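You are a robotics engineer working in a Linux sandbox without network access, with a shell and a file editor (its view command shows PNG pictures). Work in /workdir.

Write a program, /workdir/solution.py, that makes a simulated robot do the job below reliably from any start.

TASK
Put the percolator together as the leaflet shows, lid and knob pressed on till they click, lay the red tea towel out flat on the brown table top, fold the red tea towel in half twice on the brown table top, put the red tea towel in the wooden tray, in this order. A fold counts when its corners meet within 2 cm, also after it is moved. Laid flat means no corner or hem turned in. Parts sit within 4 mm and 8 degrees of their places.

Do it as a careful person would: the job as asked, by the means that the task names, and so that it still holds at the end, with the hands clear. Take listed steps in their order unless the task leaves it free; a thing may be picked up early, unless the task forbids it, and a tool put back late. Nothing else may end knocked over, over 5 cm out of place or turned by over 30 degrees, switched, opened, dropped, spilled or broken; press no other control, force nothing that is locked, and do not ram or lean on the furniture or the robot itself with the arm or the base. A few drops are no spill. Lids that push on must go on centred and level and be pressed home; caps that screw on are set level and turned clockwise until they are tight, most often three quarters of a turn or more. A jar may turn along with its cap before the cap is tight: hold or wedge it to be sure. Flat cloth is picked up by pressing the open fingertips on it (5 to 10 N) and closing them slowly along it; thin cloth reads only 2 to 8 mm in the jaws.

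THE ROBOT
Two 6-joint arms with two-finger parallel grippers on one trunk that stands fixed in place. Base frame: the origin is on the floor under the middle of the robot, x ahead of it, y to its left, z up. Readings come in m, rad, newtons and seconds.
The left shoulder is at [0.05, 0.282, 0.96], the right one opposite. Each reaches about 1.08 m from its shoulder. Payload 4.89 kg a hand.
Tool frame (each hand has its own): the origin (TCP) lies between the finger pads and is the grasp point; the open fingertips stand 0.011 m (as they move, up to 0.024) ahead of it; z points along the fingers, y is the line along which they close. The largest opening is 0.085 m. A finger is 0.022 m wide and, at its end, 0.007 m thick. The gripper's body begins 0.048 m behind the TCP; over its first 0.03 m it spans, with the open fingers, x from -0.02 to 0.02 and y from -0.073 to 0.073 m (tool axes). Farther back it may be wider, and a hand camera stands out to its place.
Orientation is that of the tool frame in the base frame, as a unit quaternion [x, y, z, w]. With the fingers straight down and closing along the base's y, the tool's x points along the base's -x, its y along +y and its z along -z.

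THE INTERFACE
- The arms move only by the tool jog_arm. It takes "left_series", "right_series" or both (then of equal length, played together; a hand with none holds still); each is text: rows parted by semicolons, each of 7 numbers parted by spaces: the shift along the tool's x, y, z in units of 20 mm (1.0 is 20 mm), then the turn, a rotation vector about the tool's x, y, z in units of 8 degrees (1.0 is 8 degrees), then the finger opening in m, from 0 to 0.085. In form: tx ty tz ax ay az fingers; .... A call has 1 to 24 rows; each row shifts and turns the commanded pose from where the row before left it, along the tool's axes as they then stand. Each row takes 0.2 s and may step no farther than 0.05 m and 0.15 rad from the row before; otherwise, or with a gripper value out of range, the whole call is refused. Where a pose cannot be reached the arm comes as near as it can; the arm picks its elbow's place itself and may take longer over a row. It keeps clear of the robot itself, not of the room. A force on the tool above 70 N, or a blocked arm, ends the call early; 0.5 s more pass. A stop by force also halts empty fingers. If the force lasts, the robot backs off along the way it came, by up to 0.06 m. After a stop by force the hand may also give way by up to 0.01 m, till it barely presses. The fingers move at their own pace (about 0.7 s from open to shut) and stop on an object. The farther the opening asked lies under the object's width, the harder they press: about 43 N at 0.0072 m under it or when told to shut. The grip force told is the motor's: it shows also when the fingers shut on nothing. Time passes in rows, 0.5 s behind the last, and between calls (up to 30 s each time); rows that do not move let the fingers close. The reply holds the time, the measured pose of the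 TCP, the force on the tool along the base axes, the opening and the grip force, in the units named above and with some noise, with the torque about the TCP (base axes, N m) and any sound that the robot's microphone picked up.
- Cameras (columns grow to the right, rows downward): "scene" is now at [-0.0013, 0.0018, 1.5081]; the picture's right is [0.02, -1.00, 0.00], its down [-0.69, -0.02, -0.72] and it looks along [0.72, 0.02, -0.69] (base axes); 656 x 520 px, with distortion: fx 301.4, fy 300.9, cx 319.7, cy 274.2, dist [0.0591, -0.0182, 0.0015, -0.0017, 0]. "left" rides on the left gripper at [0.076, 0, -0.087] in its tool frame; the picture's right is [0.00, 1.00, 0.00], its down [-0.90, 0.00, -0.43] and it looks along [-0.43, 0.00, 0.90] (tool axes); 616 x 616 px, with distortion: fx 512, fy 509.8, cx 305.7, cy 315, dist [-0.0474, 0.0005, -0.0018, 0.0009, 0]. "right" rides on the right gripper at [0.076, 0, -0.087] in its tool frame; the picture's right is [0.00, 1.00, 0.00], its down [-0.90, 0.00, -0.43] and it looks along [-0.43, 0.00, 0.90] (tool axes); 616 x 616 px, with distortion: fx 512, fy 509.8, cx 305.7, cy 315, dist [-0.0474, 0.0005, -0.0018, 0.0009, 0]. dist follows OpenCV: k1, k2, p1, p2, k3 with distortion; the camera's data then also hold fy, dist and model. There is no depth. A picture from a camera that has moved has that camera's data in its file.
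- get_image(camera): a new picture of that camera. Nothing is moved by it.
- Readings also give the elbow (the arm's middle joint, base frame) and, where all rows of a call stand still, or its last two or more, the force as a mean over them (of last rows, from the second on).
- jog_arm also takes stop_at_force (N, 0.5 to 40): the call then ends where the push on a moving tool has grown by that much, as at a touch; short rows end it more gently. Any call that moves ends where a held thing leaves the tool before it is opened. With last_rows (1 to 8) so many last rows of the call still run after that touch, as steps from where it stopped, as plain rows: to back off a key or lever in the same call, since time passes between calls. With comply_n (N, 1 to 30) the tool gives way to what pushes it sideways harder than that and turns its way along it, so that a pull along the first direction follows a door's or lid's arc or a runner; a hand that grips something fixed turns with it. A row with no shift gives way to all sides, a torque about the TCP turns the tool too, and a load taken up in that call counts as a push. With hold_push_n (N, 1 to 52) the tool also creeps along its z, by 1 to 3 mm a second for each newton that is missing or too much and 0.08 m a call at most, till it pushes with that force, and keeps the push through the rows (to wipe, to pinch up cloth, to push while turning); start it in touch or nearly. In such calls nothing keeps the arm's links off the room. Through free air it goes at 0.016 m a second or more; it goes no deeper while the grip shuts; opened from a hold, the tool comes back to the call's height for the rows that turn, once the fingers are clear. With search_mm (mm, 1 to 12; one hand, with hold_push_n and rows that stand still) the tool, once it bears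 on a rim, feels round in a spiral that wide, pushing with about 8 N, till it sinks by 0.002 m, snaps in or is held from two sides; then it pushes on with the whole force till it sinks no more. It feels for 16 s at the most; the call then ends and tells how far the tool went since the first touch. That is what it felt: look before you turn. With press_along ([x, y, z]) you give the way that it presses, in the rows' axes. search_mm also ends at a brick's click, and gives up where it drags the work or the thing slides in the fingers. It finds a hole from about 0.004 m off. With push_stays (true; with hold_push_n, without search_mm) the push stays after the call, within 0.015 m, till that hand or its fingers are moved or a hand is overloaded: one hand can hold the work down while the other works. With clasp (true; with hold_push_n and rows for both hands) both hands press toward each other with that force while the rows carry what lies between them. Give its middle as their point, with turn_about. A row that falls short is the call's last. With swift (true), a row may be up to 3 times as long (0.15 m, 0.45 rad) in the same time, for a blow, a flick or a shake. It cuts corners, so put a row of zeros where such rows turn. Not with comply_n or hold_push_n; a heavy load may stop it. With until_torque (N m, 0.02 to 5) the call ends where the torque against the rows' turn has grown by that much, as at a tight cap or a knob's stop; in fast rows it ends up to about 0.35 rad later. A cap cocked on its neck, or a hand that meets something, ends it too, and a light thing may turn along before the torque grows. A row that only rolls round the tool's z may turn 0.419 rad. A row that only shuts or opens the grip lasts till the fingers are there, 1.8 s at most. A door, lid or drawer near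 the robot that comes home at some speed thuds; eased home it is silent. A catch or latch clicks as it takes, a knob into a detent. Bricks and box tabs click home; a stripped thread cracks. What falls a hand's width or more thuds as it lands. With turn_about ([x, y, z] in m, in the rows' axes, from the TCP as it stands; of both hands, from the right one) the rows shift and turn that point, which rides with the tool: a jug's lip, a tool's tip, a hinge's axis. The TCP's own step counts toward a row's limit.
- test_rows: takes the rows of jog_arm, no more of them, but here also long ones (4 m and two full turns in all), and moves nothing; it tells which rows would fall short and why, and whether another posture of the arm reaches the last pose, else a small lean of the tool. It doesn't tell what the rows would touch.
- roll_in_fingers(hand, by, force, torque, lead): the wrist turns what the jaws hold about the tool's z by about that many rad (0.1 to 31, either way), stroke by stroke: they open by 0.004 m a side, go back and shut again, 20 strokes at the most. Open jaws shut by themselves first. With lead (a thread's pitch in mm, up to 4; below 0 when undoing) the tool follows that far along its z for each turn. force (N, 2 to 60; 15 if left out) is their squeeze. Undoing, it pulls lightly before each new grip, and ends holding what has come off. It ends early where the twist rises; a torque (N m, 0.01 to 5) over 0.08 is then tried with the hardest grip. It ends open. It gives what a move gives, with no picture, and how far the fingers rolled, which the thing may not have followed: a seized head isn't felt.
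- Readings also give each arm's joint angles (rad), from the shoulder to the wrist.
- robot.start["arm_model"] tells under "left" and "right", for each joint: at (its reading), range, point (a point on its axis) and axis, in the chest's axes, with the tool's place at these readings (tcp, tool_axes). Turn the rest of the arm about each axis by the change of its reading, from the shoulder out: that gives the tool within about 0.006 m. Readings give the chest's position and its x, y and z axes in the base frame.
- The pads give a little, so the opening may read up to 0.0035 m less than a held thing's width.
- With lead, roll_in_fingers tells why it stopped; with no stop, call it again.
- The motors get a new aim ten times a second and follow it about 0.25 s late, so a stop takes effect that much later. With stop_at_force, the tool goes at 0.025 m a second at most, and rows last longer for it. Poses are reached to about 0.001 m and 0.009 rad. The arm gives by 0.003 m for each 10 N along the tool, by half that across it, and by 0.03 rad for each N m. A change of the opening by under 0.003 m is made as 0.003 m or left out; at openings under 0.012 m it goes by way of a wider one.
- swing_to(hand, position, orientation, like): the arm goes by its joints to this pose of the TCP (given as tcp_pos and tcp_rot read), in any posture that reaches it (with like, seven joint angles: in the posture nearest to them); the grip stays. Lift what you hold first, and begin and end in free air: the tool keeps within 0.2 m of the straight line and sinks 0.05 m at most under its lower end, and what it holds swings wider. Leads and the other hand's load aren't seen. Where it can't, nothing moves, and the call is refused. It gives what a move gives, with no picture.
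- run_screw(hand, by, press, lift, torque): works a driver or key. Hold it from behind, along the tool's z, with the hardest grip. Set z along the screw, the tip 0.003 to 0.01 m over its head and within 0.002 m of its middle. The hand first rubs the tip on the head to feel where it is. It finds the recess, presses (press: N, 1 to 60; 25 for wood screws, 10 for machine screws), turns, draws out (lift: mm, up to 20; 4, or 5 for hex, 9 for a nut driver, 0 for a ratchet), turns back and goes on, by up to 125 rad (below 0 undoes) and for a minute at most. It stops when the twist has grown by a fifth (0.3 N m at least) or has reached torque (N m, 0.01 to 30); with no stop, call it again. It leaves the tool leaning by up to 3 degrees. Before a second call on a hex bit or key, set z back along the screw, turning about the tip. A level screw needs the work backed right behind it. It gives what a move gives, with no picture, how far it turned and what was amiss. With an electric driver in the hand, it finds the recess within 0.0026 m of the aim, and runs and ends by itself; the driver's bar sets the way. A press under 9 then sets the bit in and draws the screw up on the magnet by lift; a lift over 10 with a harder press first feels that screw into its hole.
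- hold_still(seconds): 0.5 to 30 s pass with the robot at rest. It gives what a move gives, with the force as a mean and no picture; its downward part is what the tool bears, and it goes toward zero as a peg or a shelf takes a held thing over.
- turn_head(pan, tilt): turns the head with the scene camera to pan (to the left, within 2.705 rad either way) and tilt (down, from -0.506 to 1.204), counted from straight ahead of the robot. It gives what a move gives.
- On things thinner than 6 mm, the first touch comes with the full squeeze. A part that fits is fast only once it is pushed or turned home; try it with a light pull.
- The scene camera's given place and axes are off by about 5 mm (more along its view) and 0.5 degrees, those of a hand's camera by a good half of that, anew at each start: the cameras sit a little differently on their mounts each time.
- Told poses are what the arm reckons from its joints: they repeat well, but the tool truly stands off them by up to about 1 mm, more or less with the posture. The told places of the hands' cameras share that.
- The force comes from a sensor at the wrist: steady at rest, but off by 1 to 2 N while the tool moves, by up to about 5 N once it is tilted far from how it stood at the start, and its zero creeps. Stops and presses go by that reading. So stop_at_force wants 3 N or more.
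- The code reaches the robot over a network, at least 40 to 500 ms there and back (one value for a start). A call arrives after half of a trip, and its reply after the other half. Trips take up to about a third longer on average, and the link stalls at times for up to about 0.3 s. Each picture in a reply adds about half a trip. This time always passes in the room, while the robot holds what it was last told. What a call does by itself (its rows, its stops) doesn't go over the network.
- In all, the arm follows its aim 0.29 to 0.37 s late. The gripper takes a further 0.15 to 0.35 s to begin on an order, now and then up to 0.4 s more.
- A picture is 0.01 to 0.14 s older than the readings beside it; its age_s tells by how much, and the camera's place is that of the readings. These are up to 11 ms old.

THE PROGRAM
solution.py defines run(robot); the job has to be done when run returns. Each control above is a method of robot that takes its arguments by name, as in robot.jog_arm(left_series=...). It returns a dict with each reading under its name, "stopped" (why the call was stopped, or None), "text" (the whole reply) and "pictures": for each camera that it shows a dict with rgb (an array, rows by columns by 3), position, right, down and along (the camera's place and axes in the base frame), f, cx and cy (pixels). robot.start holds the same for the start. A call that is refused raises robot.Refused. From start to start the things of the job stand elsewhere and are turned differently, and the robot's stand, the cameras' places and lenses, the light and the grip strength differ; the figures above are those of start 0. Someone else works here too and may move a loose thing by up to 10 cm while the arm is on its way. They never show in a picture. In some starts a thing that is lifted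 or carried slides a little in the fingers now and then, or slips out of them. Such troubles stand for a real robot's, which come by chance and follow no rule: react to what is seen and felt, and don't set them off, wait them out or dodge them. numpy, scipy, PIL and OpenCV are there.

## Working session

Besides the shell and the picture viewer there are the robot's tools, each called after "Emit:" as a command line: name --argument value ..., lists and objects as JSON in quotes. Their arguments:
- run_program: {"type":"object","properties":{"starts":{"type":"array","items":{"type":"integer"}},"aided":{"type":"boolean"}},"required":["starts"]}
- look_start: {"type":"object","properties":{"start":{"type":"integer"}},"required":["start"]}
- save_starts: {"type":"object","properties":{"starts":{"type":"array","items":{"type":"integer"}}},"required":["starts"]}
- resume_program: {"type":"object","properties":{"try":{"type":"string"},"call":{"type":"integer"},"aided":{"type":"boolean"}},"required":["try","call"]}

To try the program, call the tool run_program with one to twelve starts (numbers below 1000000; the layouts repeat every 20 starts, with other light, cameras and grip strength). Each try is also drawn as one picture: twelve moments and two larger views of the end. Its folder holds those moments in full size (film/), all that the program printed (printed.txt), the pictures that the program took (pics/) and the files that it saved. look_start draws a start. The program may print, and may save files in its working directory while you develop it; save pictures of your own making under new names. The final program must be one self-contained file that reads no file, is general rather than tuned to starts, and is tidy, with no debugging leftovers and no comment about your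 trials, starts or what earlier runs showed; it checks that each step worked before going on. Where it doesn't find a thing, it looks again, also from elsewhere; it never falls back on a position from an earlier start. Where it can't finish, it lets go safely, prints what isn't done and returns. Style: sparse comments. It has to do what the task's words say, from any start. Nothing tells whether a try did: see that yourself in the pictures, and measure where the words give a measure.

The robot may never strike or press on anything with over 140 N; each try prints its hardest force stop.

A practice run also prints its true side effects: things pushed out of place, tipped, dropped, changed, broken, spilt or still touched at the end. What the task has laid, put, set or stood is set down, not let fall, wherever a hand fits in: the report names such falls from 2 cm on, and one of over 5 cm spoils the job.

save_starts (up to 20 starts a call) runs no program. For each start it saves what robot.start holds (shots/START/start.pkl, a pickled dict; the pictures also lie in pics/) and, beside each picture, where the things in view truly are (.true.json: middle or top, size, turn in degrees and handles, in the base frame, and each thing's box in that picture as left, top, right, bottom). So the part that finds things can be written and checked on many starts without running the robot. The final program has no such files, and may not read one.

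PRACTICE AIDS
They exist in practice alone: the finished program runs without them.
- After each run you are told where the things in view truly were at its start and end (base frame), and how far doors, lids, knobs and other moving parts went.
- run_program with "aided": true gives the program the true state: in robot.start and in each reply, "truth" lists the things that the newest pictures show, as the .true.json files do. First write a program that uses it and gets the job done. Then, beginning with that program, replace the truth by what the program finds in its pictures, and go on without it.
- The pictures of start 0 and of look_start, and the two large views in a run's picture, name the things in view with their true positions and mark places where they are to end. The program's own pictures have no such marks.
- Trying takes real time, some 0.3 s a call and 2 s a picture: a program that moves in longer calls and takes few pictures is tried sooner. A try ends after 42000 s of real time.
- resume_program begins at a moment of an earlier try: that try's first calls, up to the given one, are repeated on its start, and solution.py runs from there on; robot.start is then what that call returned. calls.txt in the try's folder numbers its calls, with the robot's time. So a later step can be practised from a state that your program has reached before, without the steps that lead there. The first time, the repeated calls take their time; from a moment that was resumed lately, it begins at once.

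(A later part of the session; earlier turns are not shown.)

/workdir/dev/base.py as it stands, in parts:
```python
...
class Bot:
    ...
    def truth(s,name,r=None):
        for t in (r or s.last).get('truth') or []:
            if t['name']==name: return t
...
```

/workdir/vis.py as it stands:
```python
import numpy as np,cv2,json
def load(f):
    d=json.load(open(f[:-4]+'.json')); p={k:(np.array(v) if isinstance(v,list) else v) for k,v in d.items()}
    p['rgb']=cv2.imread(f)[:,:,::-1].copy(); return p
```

```bash
cd /workdir && cat src/c_parts.py src/e_pot.py; cat dev/dbg.py dev/r2.py dev/x1.py res.py mk.sh lg.sh tp.py lib.py
```

```text
# The percolator's parts as the cameras see them

# rings: (radius, height, polarity, whole); walls: (radius, height) at both ends; paint: (radius, height) of a plain ring
Shape = namedtuple("Shape", "name colour radius top rings walls paint")
POT = Shape("pot", "blue", 0.05, 0.125, [(0.043, 0.125, 0, True), (0.0398, 0.125, -1, True), (0.05, 0.0, 0, False)],
            [(0.0497, 0.005, 0.0433, 0.12)], (0.036, 0.118))
STEM = Shape("pump stem", "grey", 0.025, 0.116, [(0.025, 0.0035, 1, True), (0.01, 0.061, 0, True), (0.0038, 0.1152, 0, True)],
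             [(0.004, 0.072, 0.004, 0.112)], (0.017, 0.004))
BASKET = Shape("basket", "grey", 0.029, 0.038, [(0.029, 0.038, 1, True), (0.0263, 0.038, -1, True), (0.007, 0.037, 1, True),
                                                (0.0044, 0.037, -1, True), (0.029, 0.0, 0, False)], [], (0.02, 0.03))
DISC = Shape("spreader disc", "grey", 0.03, 0.014, [(0.0297, 0.0033, 1, True), (0.008, 0.014, 0, True), (0.0044, 0.014, -1, True)],
             [], (0.026, 0.003))
LID = Shape("lid", "blue", 0.045, 0.029, [(0.0445, 0.0094, 0, True), (0.009, 0.029, 0, True)], [], (0.033, 0.013))
KNOB = Shape("knob", "green", 0.015, 0.026, [(0.015, 0.023, 1, True), (0.015, 0.0, 0, False)], [(0.015, 0.003, 0.015, 0.02)],
             (0.008, 0.024))
PARTS = [STEM, BASKET, DISC, LID, KNOB]
Pose = namedtuple("Pose", "foot axis share")


def edges_of(shape, foot, axis, eye, density=1.0):
    """The edges of a round thing that show from the eye; foot may be an array of places."""
    foot = np.asarray(foot, float)[..., None, :]
    u = unit(eye - foot - ((eye - foot) @ axis)[..., None] * axis)
    v = np.cross(axis, u)
    points, tangents, polarity = [], [], []
    for radius, height, sign, whole in shape.rings:
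        count = int(density * (12 + 1100 * radius))
        a = (np.linspace(0, 2 * np.pi, count, endpoint=False) if whole else np.linspace(-1.1, 1.1, count // 2))[:, None]
        points.append(foot + height * axis + radius * (np.cos(a) * u + np.sin(a) * v))
        tangents.append(np.cos(a) * v - np.sin(a) * u)
        polarity += [sign] * len(a)
    for r0, h0, r1, h1 in shape.walls:
        t = np.linspace(0, 1, int(8 * density))[:, None]
        radius, height = r0 + (r1 - r0) * t, h0 + (h1 - h0) * t
        slant = np.clip((r0 + (r1 - r0) / (h1 - h0) * ((eye - foot) @ axis - h0)) / ((eye - foot) * u).sum(-1), -0.9, 0.9)[..., None]
        for side in (1, -1):
            points.append(foot + height * axis + radius * (slant * u + side * np.sqrt(1 - slant ** 2) * v))
            tangents.append(np.broadcast_to(axis, points[-1].shape))
            polarity += [0] * len(t)
    return np.concatenate(points, -2), np.concatenate(tangents, -2), np.array(polarity)


def fit_shape(view, shape, foot, axis=UP, shift=0.004, lift=0.0006, tilt=1e-4, reaches=(5, 3, 1.5, 1.5)):
    top = foot + shape.top * axis

    def pose(x):
        leaning = Rot.from_rotvec([x[3], x[4], 0]).apply(axis)
        return top + x[:3] - shape.top * leaning, leaning

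    x, share = fit_edges(view, lambda y: edges_of(shape, *pose(y), view.pos), np.zeros(5), [shift, shift, lift, tilt, tilt], reaches)
    return Pose(*pose(x), share)


def edge_scores(view, shape, feet, axis=UP, span=1.5):
    points, tangents, polarity = edges_of(shape, feet, axis, view.pos, 0.5)
    uv, n = view.normals(points, tangents)
    seen = view.sees(uv)
    return (np.minimum(view.steps(uv, n, polarity, span), 1.0) * seen).sum(-1) / np.maximum(seen.sum(-1), 0.6 * seen.shape[-1])


def painted(view, colour):
    red, yellow, _ = chroma(view.rgb, 1.5)
    if colour == "blue":
        return (red + yellow < -0.25).astype(np.float32)
    pale = (np.abs(yellow) < 0.22) & (red > -0.3)
    return (pale & (red < (0.04 if colour == "green" else 0.22))).astype(np.float32)


def best_fit(view, shape, feet, gap, tries=3, span=1.5, axis=UP, **freedom):
    """Fits the shape from the most promising of these places."""
    best = Pose(np.zeros(3), UP, 0.0)
    scores = edge_scores(view, shape, feet, axis, span) if len(feet) else np.zeros(1)
    for _ in range(tries):
        if scores.max() < 0.2:
            break
        foot = feet[scores.argmax()]
        best = max(best, fit_shape(view, shape, foot, axis, **freedom), key=lambda p: p.share)
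        scores = scores * (norm(feet - foot) > gap)
    return best


def grid(xs, ys, zs, step):
    return np.stack(np.meshgrid(*(np.arange(lo, hi + 1e-6, step) for lo, hi in (xs, ys, zs))), -1).reshape(-1, 3)


def find_on_table(view, shape, xs, ys, height=0.0):
    step = np.clip(0.006 * (view.pos[2] - TABLE - height - shape.top), 0.001, 0.0025)
    feet = grid(xs, ys, [TABLE + height] * 2, step)
    uv = view.project(feet[:, None] + np.c_[shape.paint[0] * toward(np.arange(0, 360, 45)), np.full(8, shape.paint[1])])
    seen = view.sees(uv)
    feet = feet[(sample(painted(view, shape.colour), uv) * seen).sum(1) > np.maximum(0.7 * seen.sum(1), 2.5)]
    return best_fit(view, shape, feet, 0.005, 5)


# Putting the percolator together

# grip: the width held; opening: the jaws before and after; tips: the fingertips' height over the part's foot;
# entry, seat: the height of its foot over the table where it meets its place and where it is home
Job = namedtuple("Job", "shape grip opening tips entry seat clicks")
JOBS = [Job(STEM, 0.008, 0.03, 0.092, 0.012, 0.004, False), Job(BASKET, 0.014, 0.026, 0.0292, 0.120, 0.065, False),
        Job(DISC, 0.016, 0.034, 0.005, 0.120, 0.103, False), Job(LID, 0.018, 0.038, 0.0195, 0.125, 0.1186, True),
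        Job(KNOB, 0.03, 0.048, 0.010, 0.1476, 0.137, True)]
LID_SEAT = JOBS[3].seat


def hand_balls(width):
    """The hand as balls (x, y, z, radius) in the tool frame."""
    y, tip = width / 2, tip_ahead(width)
    half = [(x, y + 0.004, z, 0.006) for x in (-0.006, 0.006) for z in (tip - 0.006, tip - 0.018)]
    half += [(0, y + 0.006, tip - 0.035, 0.014), (0, y + 0.018, tip - 0.052, 0.018), (0, 0.053, -0.065, 0.02), (0, 0.02, -0.068, 0.022)]
    middle = [(0, 0, -0.11, 0.045), (0, 0, -0.16, 0.045), (0.045, 0, -0.1, 0.02), (0.08, 0.012, -0.095, 0.022), (0.08, -0.012, -0.095, 0.022)]
    return np.array(half + [(x, -y, z, r) for x, y, z, r in half] + middle)


def clearance(pos, R, width, posts):
    """The least gap between the hand and upright posts (x, y, radius, height)."""
    balls, posts = hand_balls(width), np.array(posts)
    centres = (pos + balls[:, :3] @ R.T)[:, None]
    beside, above = norm(centres[..., :2] - posts[:, :2]) - posts[:, 2], centres[..., 2] - TABLE - posts[:, 3]
    return (np.hypot(np.maximum(beside, 0), np.maximum(above, 0)) - balls[:, 3:]).min()


def spout_heading(view, foot):
    red, yellow, light = chroma(view.rgb)
    dark = ((light < np.median(light) - 0.3) & (np.abs(red) < 0.2) & (np.abs(yellow) < 0.2)).astype(np.float32)
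    body = View.__new__(View)
    body.__dict__.update(view.__dict__, mask=view.mask.copy())
    body.hide(np.array([foot + [*(r * toward(a)), h] for a in range(0, 360, 15) for r, h in ((0.05, 0), (0.043, 0.125))]), 2)
    angles = np.arange(0, 360, 2)
    score = 0
    for image, outline in ((painted(view, "blue"), [(0.062, 0.078), (0.068, 0.088), (0.074, 0.1), (0.078, 0.11)]),
                           (dark, [(-0.058, 0.11), (-0.07, 0.11), (-0.078, 0.1), (-0.078, 0.08), (-0.078, 0.06), (-0.068, 0.04)])):
        uv = view.project(np.stack([foot + np.c_[r * toward(angles), np.full(len(angles), h)] for r, h in outline], 1))
        score = score + ((sample(image, uv) - 0.3) * body.sees(uv)).mean(1)
    return angles[ndi.gaussian_filter1d(score, 2, mode="wrap").argmax()]


def right_edge(view):
    """Where the table ends on the right: the wood's grain runs along y, so the first sharp change along y is its edge."""
    ys = np.arange(-0.36, -0.66, -0.002)
    uv = view.project(np.stack([*np.meshgrid(np.arange(0.66, 0.92, 0.004), ys), np.full((len(ys), 65), TABLE)], -1))
    tone, seen = sample(view.tone, uv), view.sees(uv)
    both = seen[3:] & seen[:-3]
    share = (both & (norm(tone[3:] - tone[:-3]) > 0.5)).sum(1) / np.maximum(both.sum(1), 15)
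    ends = np.flatnonzero((share > 0.7) | (both.sum(1) < 15))
    return ys[ends[0] if len(ends) else -1]


class Assembly:
    def __init__(self, rig):
        self.rig, self.hand = rig, rig.right
        self.places, self.spout, self.stem_off, self.done = {}, 0.0, np.zeros(3), []

    def pot_posts(self):
        pot = self.places[POT.name][:2]
        return [(*pot, 0.05, 0.135), (*pot, 0.016, 0.165 if KNOB in self.done else 0.135)] + [
            (*(pot + r * toward(self.spout)), 0.014, 0.122) for r in (-0.078, -0.06, 0.06, 0.078)]

    def posts(self, without):
        return self.pot_posts() + [(*self.places[s.name][:2], s.radius, s.top) for s in PARTS if s is not without and s not in self.done]

    def travel(self, pos, R, width=None, height=0.2):
        hand = self.hand
        z = max(TABLE + height, min(hand.pos[2], pos[2]))
        return hand.move((np.r_[hand.pos[:2], max(z, hand.pos[2])],), (np.r_[pos[:2], max(z, pos[2])], R, width), (pos,))

    def locate(self, view, shape, span=None):
        """Finds a thing on the table, anywhere or within span of its last place, and notes where it stands."""
        xs, ys = ((0.62, 1.05), (-0.6, 0.3)) if span is None else self.places[shape.name][:2, None] + [-span, span]
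        lidded = shape is POT and LID in self.done
        found = find_on_table(view, LID if lidded else shape, xs, ys, LID_SEAT * lidded)
        log("locate", shape.name, span, found.foot, round(found.share, 2))
        if found.share < (0.64 if span is None else 0.58):
            return None
        self.places[shape.name] = at(found.foot)
        if shape is POT and span is None:
            self.spout = spout_heading(view, at(found.foot))
        return found.foot - UP * LID_SEAT * lidded

    def survey(self, wanted):
        """Looks over the table from one place after another; gives the wanted things that it doesn't find."""
        missing = list(wanted)
        spots = [(0.7, -0.3, 0), (0.83, -0.3, 10), (0.82, -0.05, 10), (0.7, -0.04, 0), (0.7, 0.14, 0), (0.7, -0.46, 0),
                 (0.84, -0.46, 10), (0.76, -0.18, 5)]
        if wanted[0].name in self.places:
            x, y = self.places[wanted[0].name][:2]
            spots.insert(0, (np.clip(x - 0.03, 0.68, 0.84), y, 3))
        for x, y, lean in spots:
            self.travel(at((x, y), 0.31), tool(0, lean), OPEN if self.hand.asked > 0 else None)
            view = self.hand.look()
            missing = [shape for shape in missing if self.locate(view, shape) is None]
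            if not missing:
                break
        return missing

    def find(self, *wanted):
        missing = self.survey(wanted)
        if missing:
            raise Trouble("the %s was not found standing on the table" % missing[0].name)

    def held_at(self, job, foot, R):
        return foot + UP * (job.tips + tip_drop(R, job.grip))

    def plan(self, job):
        """The tool's axes for taking the part and for setting it in the pot."""
        hand, foot, pot = self.hand, self.places[job.shape.name], self.places[POT.name]
        options = []
        for lean in (10, 18, 26, 34):
            for swing in (0, 20, -20, 40, -40, 60, -60, 80, -80, 100, -100):
                R = tool(hand.bearing(foot) + swing, lean)
                gap = min(clearance(self.held_at(job, foot, R) + UP * h, R, job.opening, self.posts(job.shape)) for h in (0, 0.03, 0.06))
                options.append((lean / 10 + abs(swing) / 50 + 400 * max(0, 0.015 - gap), lean, R))
        for _, lean, R in sorted(options, key=lambda o: o[0]):
            over = tool(hand.bearing(pot), lean)
            if hand.reaches((self.held_at(job, foot, R), R), (self.held_at(job, foot + UP * 0.17, R), R),
                            (self.held_at(job, pot + UP * (max(job.entry, 0.125) + 0.05), over), over)):
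                return R, over
        raise Trouble("the %s is out of reach" % job.shape.name)

    def take(self, job):
        """Grips the part; gives the axes to carry it with and its pose in the tool, or None."""
        hand, shape = self.hand, job.shape
        R, over = self.plan(job)
        self.travel(at(self.places[shape.name], shape.top + 0.045), R, job.opening)
        foot = self.locate(hand.look(), shape, 0.02)
        if foot is None:
            return None
        grasp = self.held_at(job, foot, R)
        hand.settle(np.r_[grasp[:2], TABLE + shape.top + 0.004 + tip_drop(R, job.opening)], R)
        hand.feel(grasp)
        log("down", (hand.pos - grasp) * 1000, hand.force)
        if norm(hand.pos - grasp) < 0.003 and abs(hand.grip(0) - job.grip) < 0.005:
            return over, Pose(hand.R.T @ (foot - hand.pos), hand.R.T @ UP, 1.0)
        hand.grip(job.opening)
        return None

    def in_hand(self, view, shape, held):
        """The part's pose in the tool as the picture shows it, for it may have slid."""
        plain = shape._replace(rings=[(r, h, 0, whole) for r, h, _, whole in shape.rings])
        best = held._replace(share=0.5)
        for slant in (0, 5, -5, 11, -11):
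            T = turn(Y, slant)
            feet = view.tool_pos + (T @ held.foot + grid((-0.006, 0.006), (0, 0), (-0.003, 0.009), 0.001)) @ view.tool_R.T
            found = best_fit(view, plain, feet, 0.002, axis=view.tool_R @ T @ held.axis, shift=0.002, lift=0.002, tilt=0.04)
            if found.share > best.share:
                best = Pose(view.tool_R.T @ (found.foot - view.tool_pos), view.tool_R.T @ found.axis, found.share)
            if best.share > 0.62:
                break
        log("held", (best.foot - held.foot) * 1000, np.degrees(best.axis - held.axis), round(best.share, 2))
        return best

    def press(self, push):
        hand = self.hand
        self.rig.play({hand: [(hand.pos, hand.R, 0)] * 5}, hold_push_n=push, press_along=list(-hand.R[2]))
        log("press", push, hand.pos, hand.force, hand.width)

    def insert(self, job, R, held):
        """Brings the held part to its seat; False if it left the fingers on the way."""
        hand, shape = self.hand, job.shape
        for nudge in (0 * X, 0 * X, X, -X, Y, -Y):
            for _ in range(3):
                over = self.places[POT.name] + UP * (max(job.entry, 0.125) + 0.045) - R @ held.foot
                self.travel(over, R, height=over[2] - TABLE)
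                if abs(hand.width - job.grip) > 0.005:
                    return False
                view = hand.look()
                held = self.in_hand(view, shape, held)
                view.hide(edges_of(shape, view.tool_pos + view.tool_R @ held.foot, view.tool_R @ held.axis, view.pos)[0], 3)
                pot = self.locate(view, POT, 0.012)
                if pot is not None:
                    break
                self.find(POT)
            else:
                raise Trouble("the pot was not found")
            upright = Rot.align_vectors([UP], [R @ held.axis])[0].as_matrix() @ R
            base = pot + 0.002 * nudge + self.stem_off * (shape in (BASKET, DISC)) - upright @ held.foot
            hand.settle(base + UP * (job.entry + 0.005), upright)
            rest, snaps = hand.force[2], self.rig.snaps
            if hand.feel(base + UP * max(job.entry - 0.006, job.seat - 0.004), 0.01) and job.entry - job.seat > 0.003:
                hand.feel(base + UP * (job.seat - 0.005), 0.02)
            log("in", (hand.pos - base) * 1000, hand.force)
            if abs(hand.width - job.grip) > 0.005:
                return False
            if job.clicks:
                self.press(20)
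            if self.rig.snaps > snaps or hand.pos[2] - base[2] < job.seat + (0.004 if job.clicks else 0.008):
                for push in (35, 46) * job.clicks:
                    if self.rig.snaps == snaps:
                        self.press(push)
                hand.bear(rest + 1)
                hand.grip(job.grip + 0.008)
                hand.move((at(hand.pos, max(0.125, job.seat + shape.top) + 0.06),))
                if job.clicks and self.rig.snaps == snaps:
                    self.push_home(job)
                return True
            hand.bear(rest)
        raise Trouble("the %s would not go into its place" % shape.name)

    def push_home(self, job):
        """Presses on the part's top with the shut fingers."""
        hand, pot = self.hand, self.places[POT.name]
        R = tool(hand.bearing(pot), 10)
        top = at(pot, job.seat + job.shape.top + tip_drop(R, 0)) - R[:, 2] * [1, 1, 0] * tip_ahead(0)
        hand.move((top + UP * 0.015, R, 0))
        rest = hand.force[2]
        hand.feel(top - UP * 0.005)
        self.press(52)
        hand.bear(rest)
        hand.move((hand.pos + UP * 0.04, None, job.opening))

    def seated(self, job):
        """Looks whether the part sits in its place."""
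        view, shape = self.hand.look(), job.shape
        pot = self.places[POT.name]
        if not job.clicks:
            pot = fit_shape(view, POT, pot, lift=0.002).foot
        found = best_fit(view, shape, grid(*(pot[:2, None] + [-0.005, 0.005]), [pot[2] + job.seat] * 2, 0.0007), 0.002, lift=0.001)
        off = (found.foot - pot) * [1, 1, 0]
        log("seated", (found.foot - pot) * 1000, round(found.share, 2), TRUTH(shape))
        if shape in (STEM, BASKET) and found.share > 0.45:
            self.stem_off = off
        return found.share > (0.35 if shape is STEM else 0.5) and norm(off) < 0.005

    def fit(self, job):
        for _ in range(5):
            taken = self.take(job)
            if taken and self.insert(job, *taken):
                if self.seated(job) or self.survey([job.shape]):
                    return
            else:
                self.hand.move((at(self.hand.pos, 0.22), None, job.opening))
                self.find(job.shape, POT)
        raise Trouble("the %s is not in its place" % job.shape.name)

    def run(self):
        self.find(POT, *PARTS)
        for job in JOBS:
            log("==", job.shape.name)
            self.fit(job)
            self.done.append(job.shape)

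    def slide(self, goal):
        """Leads the finished percolator over the table by its knob, with a light pull that also tries the knob and the lid."""
        hand, job = self.hand, JOBS[-1]
        for _ in range(4):
            pot = self.places[POT.name]
            R = next((R for R in (tool(hand.bearing(pot), lean) for lean in (10, 18, 26))
                      if hand.reaches((at(pot, 0.24), R), (at(goal, 0.24), R))), tool(hand.bearing(pot), 34))
            self.travel(at(pot, 0.215), R, job.opening, 0.215)
            pot = self.locate(hand.look(), POT, 0.02)
            if pot is None:
                self.find(POT)
                continue
            grasp = self.held_at(job, pot + UP * job.seat, R)
            hand.settle(grasp + UP * 0.022, R)
            hand.feel(grasp)
            rest = hand.force[2]
            fast = abs(hand.grip(0) - job.grip) < 0.005 and hand.bear(rest - 2.5)
            log("pull", fast, hand.force, (hand.pos - grasp) * 1000)
            if fast:
                hand.shift(at(goal) - at(pot), speed=0.07)
                self.places[POT.name] = at(pot + hand.pos - grasp)
                log("slid", hand.force, (hand.pos - grasp) * 1000)
            else:
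                hand.feel(grasp - UP * 0.003)
            hand.bear(rest + 1)
            hand.grip(job.opening)
            hand.move((at(hand.pos, 0.215),))
            if not fast:
                self.push_home(job)
            elif self.locate(hand.look(), POT, 0.01) is not None and self.seated(job) and norm(self.places[POT.name] - at(goal)) < 0.015:
                return
        raise Trouble("the percolator's lid and knob don't hold")

    def make_room(self):
        """Sets the percolator aside; gives the place where it stood."""
        home = self.places[POT.name]
        self.travel(at((0.74, -0.46), 0.31), tool(), OPEN)
        edge = right_edge(self.hand.look())
        log("edge", edge)
        self.slide((min(home[0], 0.85), min(home[1], max(edge + 0.075, -0.46))))
        return home


np.set_printoptions(precision=4, suppress=True, linewidth=200)
_log = open('log.txt', 'w')
_state = {}
def log(*a): print('%5.1f' % _state.get('time', 0), *a, file=_log, flush=True)
_N={'pot':'percolator pot','pump stem':'pump stem','basket':'grounds basket','spreader disc':'spreader disc','lid':'percolator lid','knob':'lid knob'}
def TRUTH(s):
    t=_state.get('truth',{}).get(_N.get(getattr(s,'name',None),s))
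    return t and {k:t[k] for k in(('own_corners','lies_open','top_z') if 'own_corners' in t else ('centre','tilt','foot_top_z')) if k in t}
class Spy:
    def __init__(s, robot): s._r=robot; s.start=robot.start; s.Refused=robot.Refused; s.n=0
    def __getattr__(s, k):
        f=getattr(s._r,k)
        def g(**kw):
            r=f(**kw); s.n+=1
            if 'time' in r: _state['time']=r['time']
            for t in r.get('truth') or []: _state.setdefault('truth',{})[t['name']]=t
            if k=='get_image': log('  pic',s.n,kw['camera'])
            else:
                ex=[l[:160] for l in r['text'].split('\n') if l and not l.startswith(('left_','right_','time','chest','head','left joints','right joints'))]
                if ex: log('  !!',s.n,ex)
            return r
        return g
def TRUE_TIPS(tips):
    k=np.array(_state['truth']['red tea towel']['own_corners'])
    return [t for t in tips if norm(k[:,:2]-t.at).min()<0.013]
def run(robot):
    rig=Rig(Spy(robot))
    try:
        pot=Assembly(rig); pot.run(); home=pot.make_room()
        log('STATE',pot.places[POT.name].tolist(),pot.spout)
        towel=Towel(rig,pot.pot_posts()); towel.find_tray(); towel.spread()
    except Trouble as e: print(e)
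def run(robot):
    rig,pot,towel=resumed(robot)
    for _ in range(2):
        sight=towel.survey(); log('FLAT',bool(towel.flat_corners(sight)))
        pair=towel.pairs(sight._replace(tips=TRUE_TIPS(sight.tips)))
        if not pair or len(towel.pinch(pair[0]))<2: return
        towel.lay(*pair[1:])
    sight=towel.survey(); log('FLAT',bool(towel.flat_corners(sight)))
# res.py RUN devfile : builds solution.py for resume_program (embeds arm model, camera seats, pot and tray)
import sys,re
exec(open('lib.py').read())
run='runs/'+sys.argv[1]; n=int(run.split('start')[-1])%20
st=pickle.load(open('shots/%d/start.pkl'%n,'rb'))
seats={c:[a.tolist() for a in camera_seat(load(run+'/pics/000_%s.png'%c))] for c in('left','right')}
L=open(run+'/log.txt').read()
pot,spout=re.search(r'STATE (\[.*\]) (\S+)',L).groups()
T=truth(n)['wooden tray inside']
def plain(o):
    if isinstance(o,dict): return {k:plain(v) for k,v in o.items()}
    return o.tolist() if hasattr(o,'tolist') else o
pre='''
_MODEL=%r
_SEATS=%r
def resumed(robot):
    global camera_seat
    spy=Spy(robot); start=dict(robot.hold_still(seconds=0.5)); start['arm_model']=_MODEL; start['pictures']={'left':'left','right':'right'}
    spy.start=start; camera_seat=lambda c:[np.array(a) for a in _SEATS[c]]
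    rig=Rig(spy)
    for h in (rig.left,rig.right): h.asked=min(OPEN,h.width) if h.width>0.009 else 0
    pot=Assembly(rig); pot.places[POT.name]=np.array(%s); pot.spout=%s; pot.done=list(PARTS)
    towel=Towel(rig,pot.pot_posts()); towel.tray=Oblong(np.array(%r),toward(%r),*TRAY); towel.centre=np.array([0.77,0.0])
    return rig,pot,towel
'''%(plain(st['arm_model']),seats,pot,spout,T['top'][:2],T['yaw']+90)
src=''.join(open(f).read() for f in sorted(glob.glob('src/[a-y]_*.py')))
open('solution.py','w').write(src+open('dev/dbg.py').read()+pre+open(sys.argv[2]).read())
#!/bin/bash
cat "$@" > /workdir/solution.py
#!/bin/bash
# lg.sh run from-pattern
sed -n "/${2:-.}/,\$p" runs/$1/log.txt | grep -v "  pic " | grep -v "force on the tool changed by as much" | sed "s/array//g; s/np.float64//g; s/'own_corners'/K/; s/'lies_open'/open/; s/'top_z'/top/; s/  */ /g; s/0\.\([0-9][0-9][0-9]\)[0-9]*/.\1/g" | cut -c1-${3:-260}
# tp.py run [first pic call no] [scale]: montage of the towel-stage pictures
import sys,glob
from mont import mont
import cv2
run='runs/'+sys.argv[1]; lo=int(sys.argv[2]); hi=int(sys.argv[3]); sc=float(sys.argv[4]) if len(sys.argv)>4 else 0.33
fs=[f for f in sorted(glob.glob(run+'/pics/*.png')) if lo<=int(f.split('/')[-1][:3])<=hi]
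mont([cv2.resize(cv2.imread(f),(616,616)) for f in fs],int(1450/(616*sc)),'v/a.png',sc,labels=[f.split('/')[-1][:-4] for f in fs])
import glob,pickle,time,sys,os,json
for f in sorted(glob.glob('/workdir/src/[a-y]_*.py')): exec(compile(open(f).read(),f,'exec'))
def log(*a): pass
from vis import load; from mont import mont; from truthlib import truth
np.set_printoptions(precision=4, suppress=True, linewidth=170)
def dots(im,uv,s,col=(0,0,255),r=1):
    for p in uv.reshape(-1,2): cv2.circle(im,tuple(((p+.5)*s-.5).round().astype(int)),r,col,-1)
```

View /workdir/start0/pics/000_scene.png

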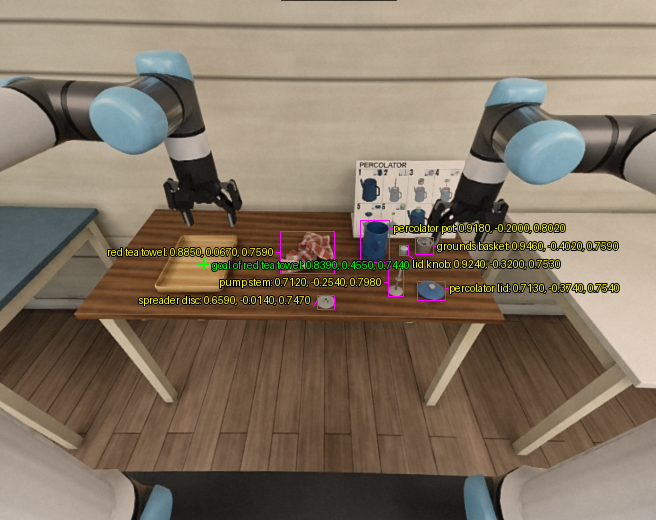

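```bash
cd /workdir && ./lg.sh 011_start55 . 330; ls runs/011_start55/pics | grep png | tr '\n' ' '; python3 - <<'E'
exec(open('lib.py').read())
for n in range(20):
    t=truth(n)['red tea towel']
    print(n,{k:(np.round(v,3).tolist() if not isinstance(v,(str,bool,dict)) else v) for k,v in t.items() if k not in('box','name')})
E
```

```text
255.5 sight True [ .745 -.037] [([0.79, .183], 86, (0.56)), ([.655, -.177], 95, (0.46)), ([.748, -0.29], 69, (-0.81))] {K: [[.744, -.283, .757], [.655, -.176, .742], [.789, .183, .741], [.735, 0.05, .745]], open: 0.49, top: .776}
255.5 flat? Oblong(centre=([ .734, -.044]), along=([.255, .966]), length=(.466), width=(.174)) .694
255.5 FLAT False
255.5 pair [0.79 .182] [ .654 -.176] False .299 -1
265.1 touch left [.795 .149 .763] [-0.1 0. 1.7]
268.7 pinch left [.810 .133 .766] [-1.5 1.5 7. ] .002
269.9 lifted [.809 .133 .771] .002 {K: [[.744, -.283, .757], [.654, -.176, .742], [.814, .157, .741], [.735, 0.05, .747]], open: 0.47, top: .776}
273.7 touch right [ .677 -.150 .763] [-0.2 0.1 1.5]
277.4 pinch right [ .698 -.145 .765] [-1.7 -0.6 7.2] .002
278.6 lifted [ .698 -.145 .771] .002 {K: [[0.74, -.284, 0.75], [.687, -.169, .741], [.814, .157, .741], [.736, 0.05, .747]], open: 0.44, top: .776}
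284.2 hung [(([.940, .149, 1.0448]), .002, ([ 0. , -0.9, -0.8])), (([ .939, -.149, 1.045 ]), .002, ([ 0.4, 0.1, -0.6]))] {K: [[.997, -.186, .813], [.952, -.171, 1.006], [.952, .168, 1.007], [.981, .183, .813]], open: 0.27, top: 1.036}
289.1 down [([.684, .148 , .768]), ([ .685, -.150, .769])] {K: [[.899, -.219, .747], [.667, -.171, .741], [.666, .165, .741], [.904, 0.19, .741]], open: 0.81, top: .765}
298.8 sight True [ .794 -.011] [([0.65, -.171], 92, (0.55)), ([.904, .192], 94, (0.45)), ([.644, .155], 87, (0.36)), ([.906, -.223], 78, (0.28))] {K: [[.899, -.219, .748], [0.65, -.172, .742], [.645, .155, .741], [.904, 0.19, .741]], open: 0.84, top: .765}
298.8 flat? Oblong(centre=([ .787, -.017]), along=([-.018, .999]), length=(.413), width=(.278)) .834
298.8 FLAT False
298.8 pair [.644 .154] [ .650 -.171 ] False .344 -1
307.0 touch left [.677 .149 .763] [-0.8 0.4 2.2]
310.6 pinch left [.697 .158 .765] [-1.8 -1.5 6.1] .002
311.9 lifted [.697 .160 .771] .002 {K: [[0.9, -.219, .748], [0.65, -.172, .742], [.675, .172, .741], [.901, .191, .741]], open: 0.83, top: .769}
315.7 touch right [ .681 -.156 .763] [ 0.2 -0.3 1.8]
319.2 pinch right [ .703 -.160 .765] [-1.7 0.8 6.7] .002
320.4 lifted [ .703 -.160 .771] .002 {K: [[.893, -.221, .748], [.683, -.178, .741], [.675, .172, .741], [.905, .189, .741]], open: 0.8, top: .769}
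325.9 hung [(([.940, .172, 1.0444]), .002, ([-1. , -1.2, -2. ])), (([ .939, -.172, 1.0453]), .002, ([ 0.5, 0.8, -0.8]))] {K: [[.986, -.208, .809], [0.95, -.193, 1.007], [0.95, .194, 1.008], [.979, .193, .811]], open: 0.2, top: 1.039}
330.9 down [([.685, .173, .768]), ([ .687, -.170, .767])] {K: [[0.91, -.208, .748], [0.67, -.187, .741], [.671, .191, .743], [.897, .203, .741]], open: 0.83, top: .773}
340.4 sight True [ .790 -.009] [([.898, .206], 92, (0.48)), ([.645, -.186], 100, (0.32)), ([.919, -.212], 76, (-0.05)), ([.669, .194], 69, (-2.04)), ([.694, .206], 136, (-2.6))] {K: [[0.91, -.208, .749], [.643, -.186, .741], [.669, .196, .741], [.897, .203, .741]], open: 0.88, top: .772}
340.4 flat? Oblong(centre=([ .784, -.001 ]), along=([.017, .999]), length=(.415), width=(.273)) .880
340.4 FLAT False
174_left.png 175_right.png 178_left.png 183_left.png 184_right.png 190_right.png 193_scene.png 195_left.png 196_right.png 198_left.png 199_right.png 202_left.png 203_right.png 206_left.png 211_left.png 212_right.png 218_right.png 221_scene.png 223_left.png 224_right.png 226_left.png 227_right.png 230_left.png 231_right.png 0 {'centre': [0.885, 0.067, 0.759], 'corners': [[0.786, 0.147, 0.753], [0.799, 0.057, 0.765], [1.004, -0.024, 0.763], [1.059, 0.069, 0.741]], 'top_z': 0.803, 'own_corners': [[0.805, 0.096, 0.741], [0.902, 0.114, 0.743], [1.059, 0.069, 0.741], [0.885, -0.024, 0.741]], 'lies_open': 0.28}
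1 {'centre': [0.915, 0.123, 0.758], 'corners': [[0.81, 0.17, 0.748], [0.835, 0.088, 0.772], [1.049, 0.065, 0.752], [1.091, 0.172, 0.741]], 'top_z': 0.801, 'own_corners': [[0.814, 0.126, 0.741], [0.916, 0.17, 0.741], [1.091, 0.172, 0.741], [0.908, 0.026, 0.741]], 'lies_open': 0.29}
2 {'centre': [0.868, 0.134, 0.762], 'corners': [[0.784, 0.21, 0.741], [0.791, 0.089, 0.772], [0.988, 0.093, 0.741], [1.019, 0.17, 0.742]], 'top_z': 0.808, 'own_corners': [[0.782, 0.153, 0.741], [0.883, 0.175, 0.741], [1.019, 0.17, 0.742], [0.856, 0.062, 0.741]], 'lies_open': 0.21}
3 {'centre': [0.848, 0.129, 0.758], 'corners': [[0.728, 0.185, 0.754], [0.779, 0.092, 0.768], [0.943, 0.042, 0.741], [0.994, 0.188, 0.741]], 'top_z': 0.801, 'own_corners': [[0.765, 0.14, 0.741], [0.853, 0.179, 0.741], [0.994, 0.188, 0.741], [0.893, 0.044, 0.741]], 'lies_open': 0.29}
4 {'centre': [0.903, 0.127, 0.761], 'corners': [[0.805, 0.189, 0.741], [0.788, 0.154, 0.759], [1.014, 0.068, 0.757], [1.046, 0.158, 0.741]], 'top_z': 0.808, 'own_corners': [[0.816, 0.131, 0.741], [0.91, 0.17, 0.743], [1.046, 0.158, 0.741], [0.904, 0.023, 0.742]], 'lies_open': 0.24}
5 {'centre': [0.813, 0.149, 0.758], 'corners': [[0.742, 0.253, 0.749], [0.731, 0.118, 0.773], [0.877, 0.045, 0.772], [0.982, 0.119, 0.741]], 'top_z': 0.81, 'own_corners': [[0.742, 0.189, 0.741], [0.839, 0.172, 0.741], [0.982, 0.119, 0.741], [0.779, 0.081, 0.741]], 'lies_open': 0.25}
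6 {'centre': [0.869, 0.138, 0.758], 'corners': [[1.003, 0.228, 0.75], [0.755, 0.176, 0.741], [0.813, 0.077, 0.772], [1.009, 0.129, 0.744]], 'top_z': 0.797, 'own_corners': [[0.775, 0.124, 0.745], [0.861, 0.192, 0.749], [1.008, 0.216, 0.741], [0.884, 0.088, 0.748]], 'lies_open': 0.27}
7 {'centre': [0.856, 0.155, 0.757], 'corners': [[0.741, 0.208, 0.753], [0.848, 0.041, 0.741], [0.964, 0.064, 0.745], [1.019, 0.205, 0.741]], 'top_z': 0.8, 'own_corners': [[0.768, 0.169, 0.741], [0.867, 0.187, 0.742], [1.019, 0.205, 0.741], [0.848, 0.041, 0.741]], 'lies_open': 0.29}
8 {'centre': [0.833, 0.127, 0.758], 'corners': [[0.99, 0.211, 0.741], [0.724, 0.159, 0.741], [0.723, 0.103, 0.746], [0.977, 0.08, 0.746]], 'top_z': 0.805, 'own_corners': [[0.733, 0.104, 0.741], [0.827, 0.166, 0.742], [0.99, 0.211, 0.741], [0.86, 0.016, 0.741]], 'lies_open': 0.31}
9 {'centre': [0.894, 0.124, 0.76], 'corners': [[1.039, 0.19, 0.741], [0.789, 0.187, 0.746], [0.831, 0.074, 0.762], [1.018, 0.071, 0.766]], 'top_z': 0.806, 'own_corners': [[0.819, 0.128, 0.741], [0.908, 0.166, 0.742], [1.039, 0.19, 0.741], [0.897, 0.03, 0.741]], 'lies_open': 0.25}
10 {'centre': [0.923, 0.129, 0.759], 'corners': [[0.813, 0.193, 0.753], [0.864, 0.083, 0.768], [1.035, 0.044, 0.765], [1.074, 0.174, 0.741]], 'top_z': 0.803, 'own_corners': [[0.844, 0.139, 0.741], [0.94, 0.171, 0.741], [1.074, 0.174, 0.741], [0.934, -0.001, 0.741]], 'lies_open': 0.27}
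11 {'centre': [0.848, 0.126, 0.759], 'corners': [[0.994, 0.192, 0.741], [0.735, 0.165, 0.747], [0.792, 0.067, 0.773], [0.972, 0.077, 0.746]], 'top_z': 0.804, 'own_corners': [[0.757, 0.124, 0.742], [0.832, 0.183, 0.741], [0.994, 0.192, 0.741], [0.831, 0.051, 0.742]], 'lies_open': 0.27}
12 {'centre': [0.842, 0.127, 0.758], 'corners': [[0.995, 0.202, 0.741], [0.732, 0.179, 0.741], [0.75, 0.096, 0.743], [0.962, 0.054, 0.748]], 'top_z': 0.795, 'own_corners': [[0.746, 0.125, 0.744], [0.837, 0.179, 0.747], [0.995, 0.202, 0.741], [0.849, 0.03, 0.742]], 'lies_open': 0.3}
13 {'centre': [0.938, 0.18, 0.758], 'corners': [[1.087, 0.255, 0.741], [0.822, 0.232, 0.742], [0.84, 0.152, 0.742], [1.042, 0.109, 0.742]], 'top_z': 0.796, 'own_corners': [[0.842, 0.189, 0.741], [0.946, 0.221, 0.741], [1.087, 0.255, 0.741], [0.928, 0.081, 0.741]], 'lies_open': 0.31}
14 {'centre': [0.877, 0.115, 0.761], 'corners': [[1.016, 0.194, 0.741], [0.769, 0.156, 0.749], [0.823, 0.054, 0.777], [0.99, 0.067, 0.744]], 'top_z': 0.808, 'own_corners': [[0.785, 0.114, 0.741], [0.883, 0.157, 0.745], [1.016, 0.194, 0.741], [0.861, 0.042, 0.741]], 'lies_open': 0.25}
15 {'centre': [0.901, 0.158, 0.759], 'corners': [[1.053, 0.233, 0.741], [0.79, 0.197, 0.745], [0.842, 0.107, 0.769], [1.037, 0.118, 0.751]], 'top_z': 0.798, 'own_corners': [[0.801, 0.152, 0.741], [0.894, 0.202, 0.741], [1.053, 0.233, 0.741], [0.909, 0.085, 0.741]], 'lies_open': 0.28}
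16 {'centre': [0.88, 0.064, 0.756], 'corners': [[0.808, 0.174, 0.748], [0.799, 0.059, 0.757], [0.958, -0.057, 0.747], [1.058, 0.054, 0.741]], 'top_z': 0.792, 'own_corners': [[0.806, 0.121, 0.741], [0.907, 0.094, 0.743], [1.058, 0.054, 0.741], [0.842, -0.041, 0.741]], 'lies_open': 0.31}
17 {'centre': [0.909, 0.109, 0.757], 'corners': [[0.807, 0.198, 0.753], [0.83, 0.094, 0.767], [0.969, -0.046, 0.741], [1.052, 0.149, 0.741]], 'top_z': 0.799, 'own_corners': [[0.831, 0.133, 0.741], [0.924, 0.156, 0.741], [1.052, 0.149, 0.741], [0.969, -0.046, 0.741]], 'lies_open': 0.3}
18 {'centre': [0.848, 0.111, 0.759], 'corners': [[0.733, 0.164, 0.752], [0.789, 0.062, 0.767], [0.951, 0.035, 0.748], [0.988, 0.165, 0.747]], 'top_z': 0.8, 'own_corners': [[0.775, 0.118, 0.741], [0.865, 0.155, 0.744], [0.99, 0.15, 0.741], [0.84, -0.001, 0.741]], 'lies_open': 0.27}
19 {'centre': [0.872, 0.203, 0.757], 'corners': [[1.03, 0.262, 0.741], [0.764, 0.257, 0.741], [0.875, 0.087, 0.741], [0.991, 0.118, 0.741]], 'top_z': 0.799, 'own_corners': [[0.776, 0.202, 0.741], [0.86, 0.259, 0.743], [1.03, 0.262, 0.741], [0.875, 0.087, 0.741]], 'lies_open': 0.31}
```

```bash
cd /workdir && python3 tp.py 011_start55 0 999 0.33 && cat mont.py vis.py truthlib.py
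```

```text
import sys,cv2,numpy as np
def mont(files,cols,out,scale=1.0,crop=None,labels=None):
    ims=[]
    for i,f in enumerate(files):
        im=cv2.imread(f) if isinstance(f,str) else f
        if crop: im=im[crop[1]:crop[3],crop[0]:crop[2]]
        im=cv2.resize(im,None,fx=scale,fy=scale,interpolation=cv2.INTER_CUBIC if scale>1 else cv2.INTER_AREA)
        im=im.copy()
        lab=labels[i] if labels else (f[-28:] if isinstance(f,str) else str(i))
        cv2.putText(im,lab,(3,14),0,0.45,(0,0,0),3);cv2.putText(im,lab,(3,14),0,0.45,(0,255,255),1)
        ims.append(im)
    h=max(i.shape[0] for i in ims);w=max(i.shape[1] for i in ims)
    rows=(len(ims)+cols-1)//cols
    M=np.zeros((rows*h,cols*w,3),np.uint8)
    for i,im in enumerate(ims):
        M[i//cols*h:i//cols*h+im.shape[0],i%cols*w:i%cols*w+im.shape[1]]=im
    cv2.imwrite(out,M)
if __name__=='__main__':
    mont(sys.argv[4:],int(sys.argv[2]),sys.argv[1],float(sys.argv[3]))
import numpy as np,cv2,json
def load(f):
    d=json.load(open(f[:-4]+'.json')); p={k:(np.array(v) if isinstance(v,list) else v) for k,v in d.items()}
    p['rgb']=cv2.imread(f)[:,:,::-1].copy(); return p
import json,numpy as np
def truth(i):
    t={}
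    for c in ['scene','left','right']:
        for th in json.load(open(f'/workdir/shots/{i%20}/pics/000_{c}.true.json'))['things']:
            t.setdefault(th['name'],th)
    return t
```

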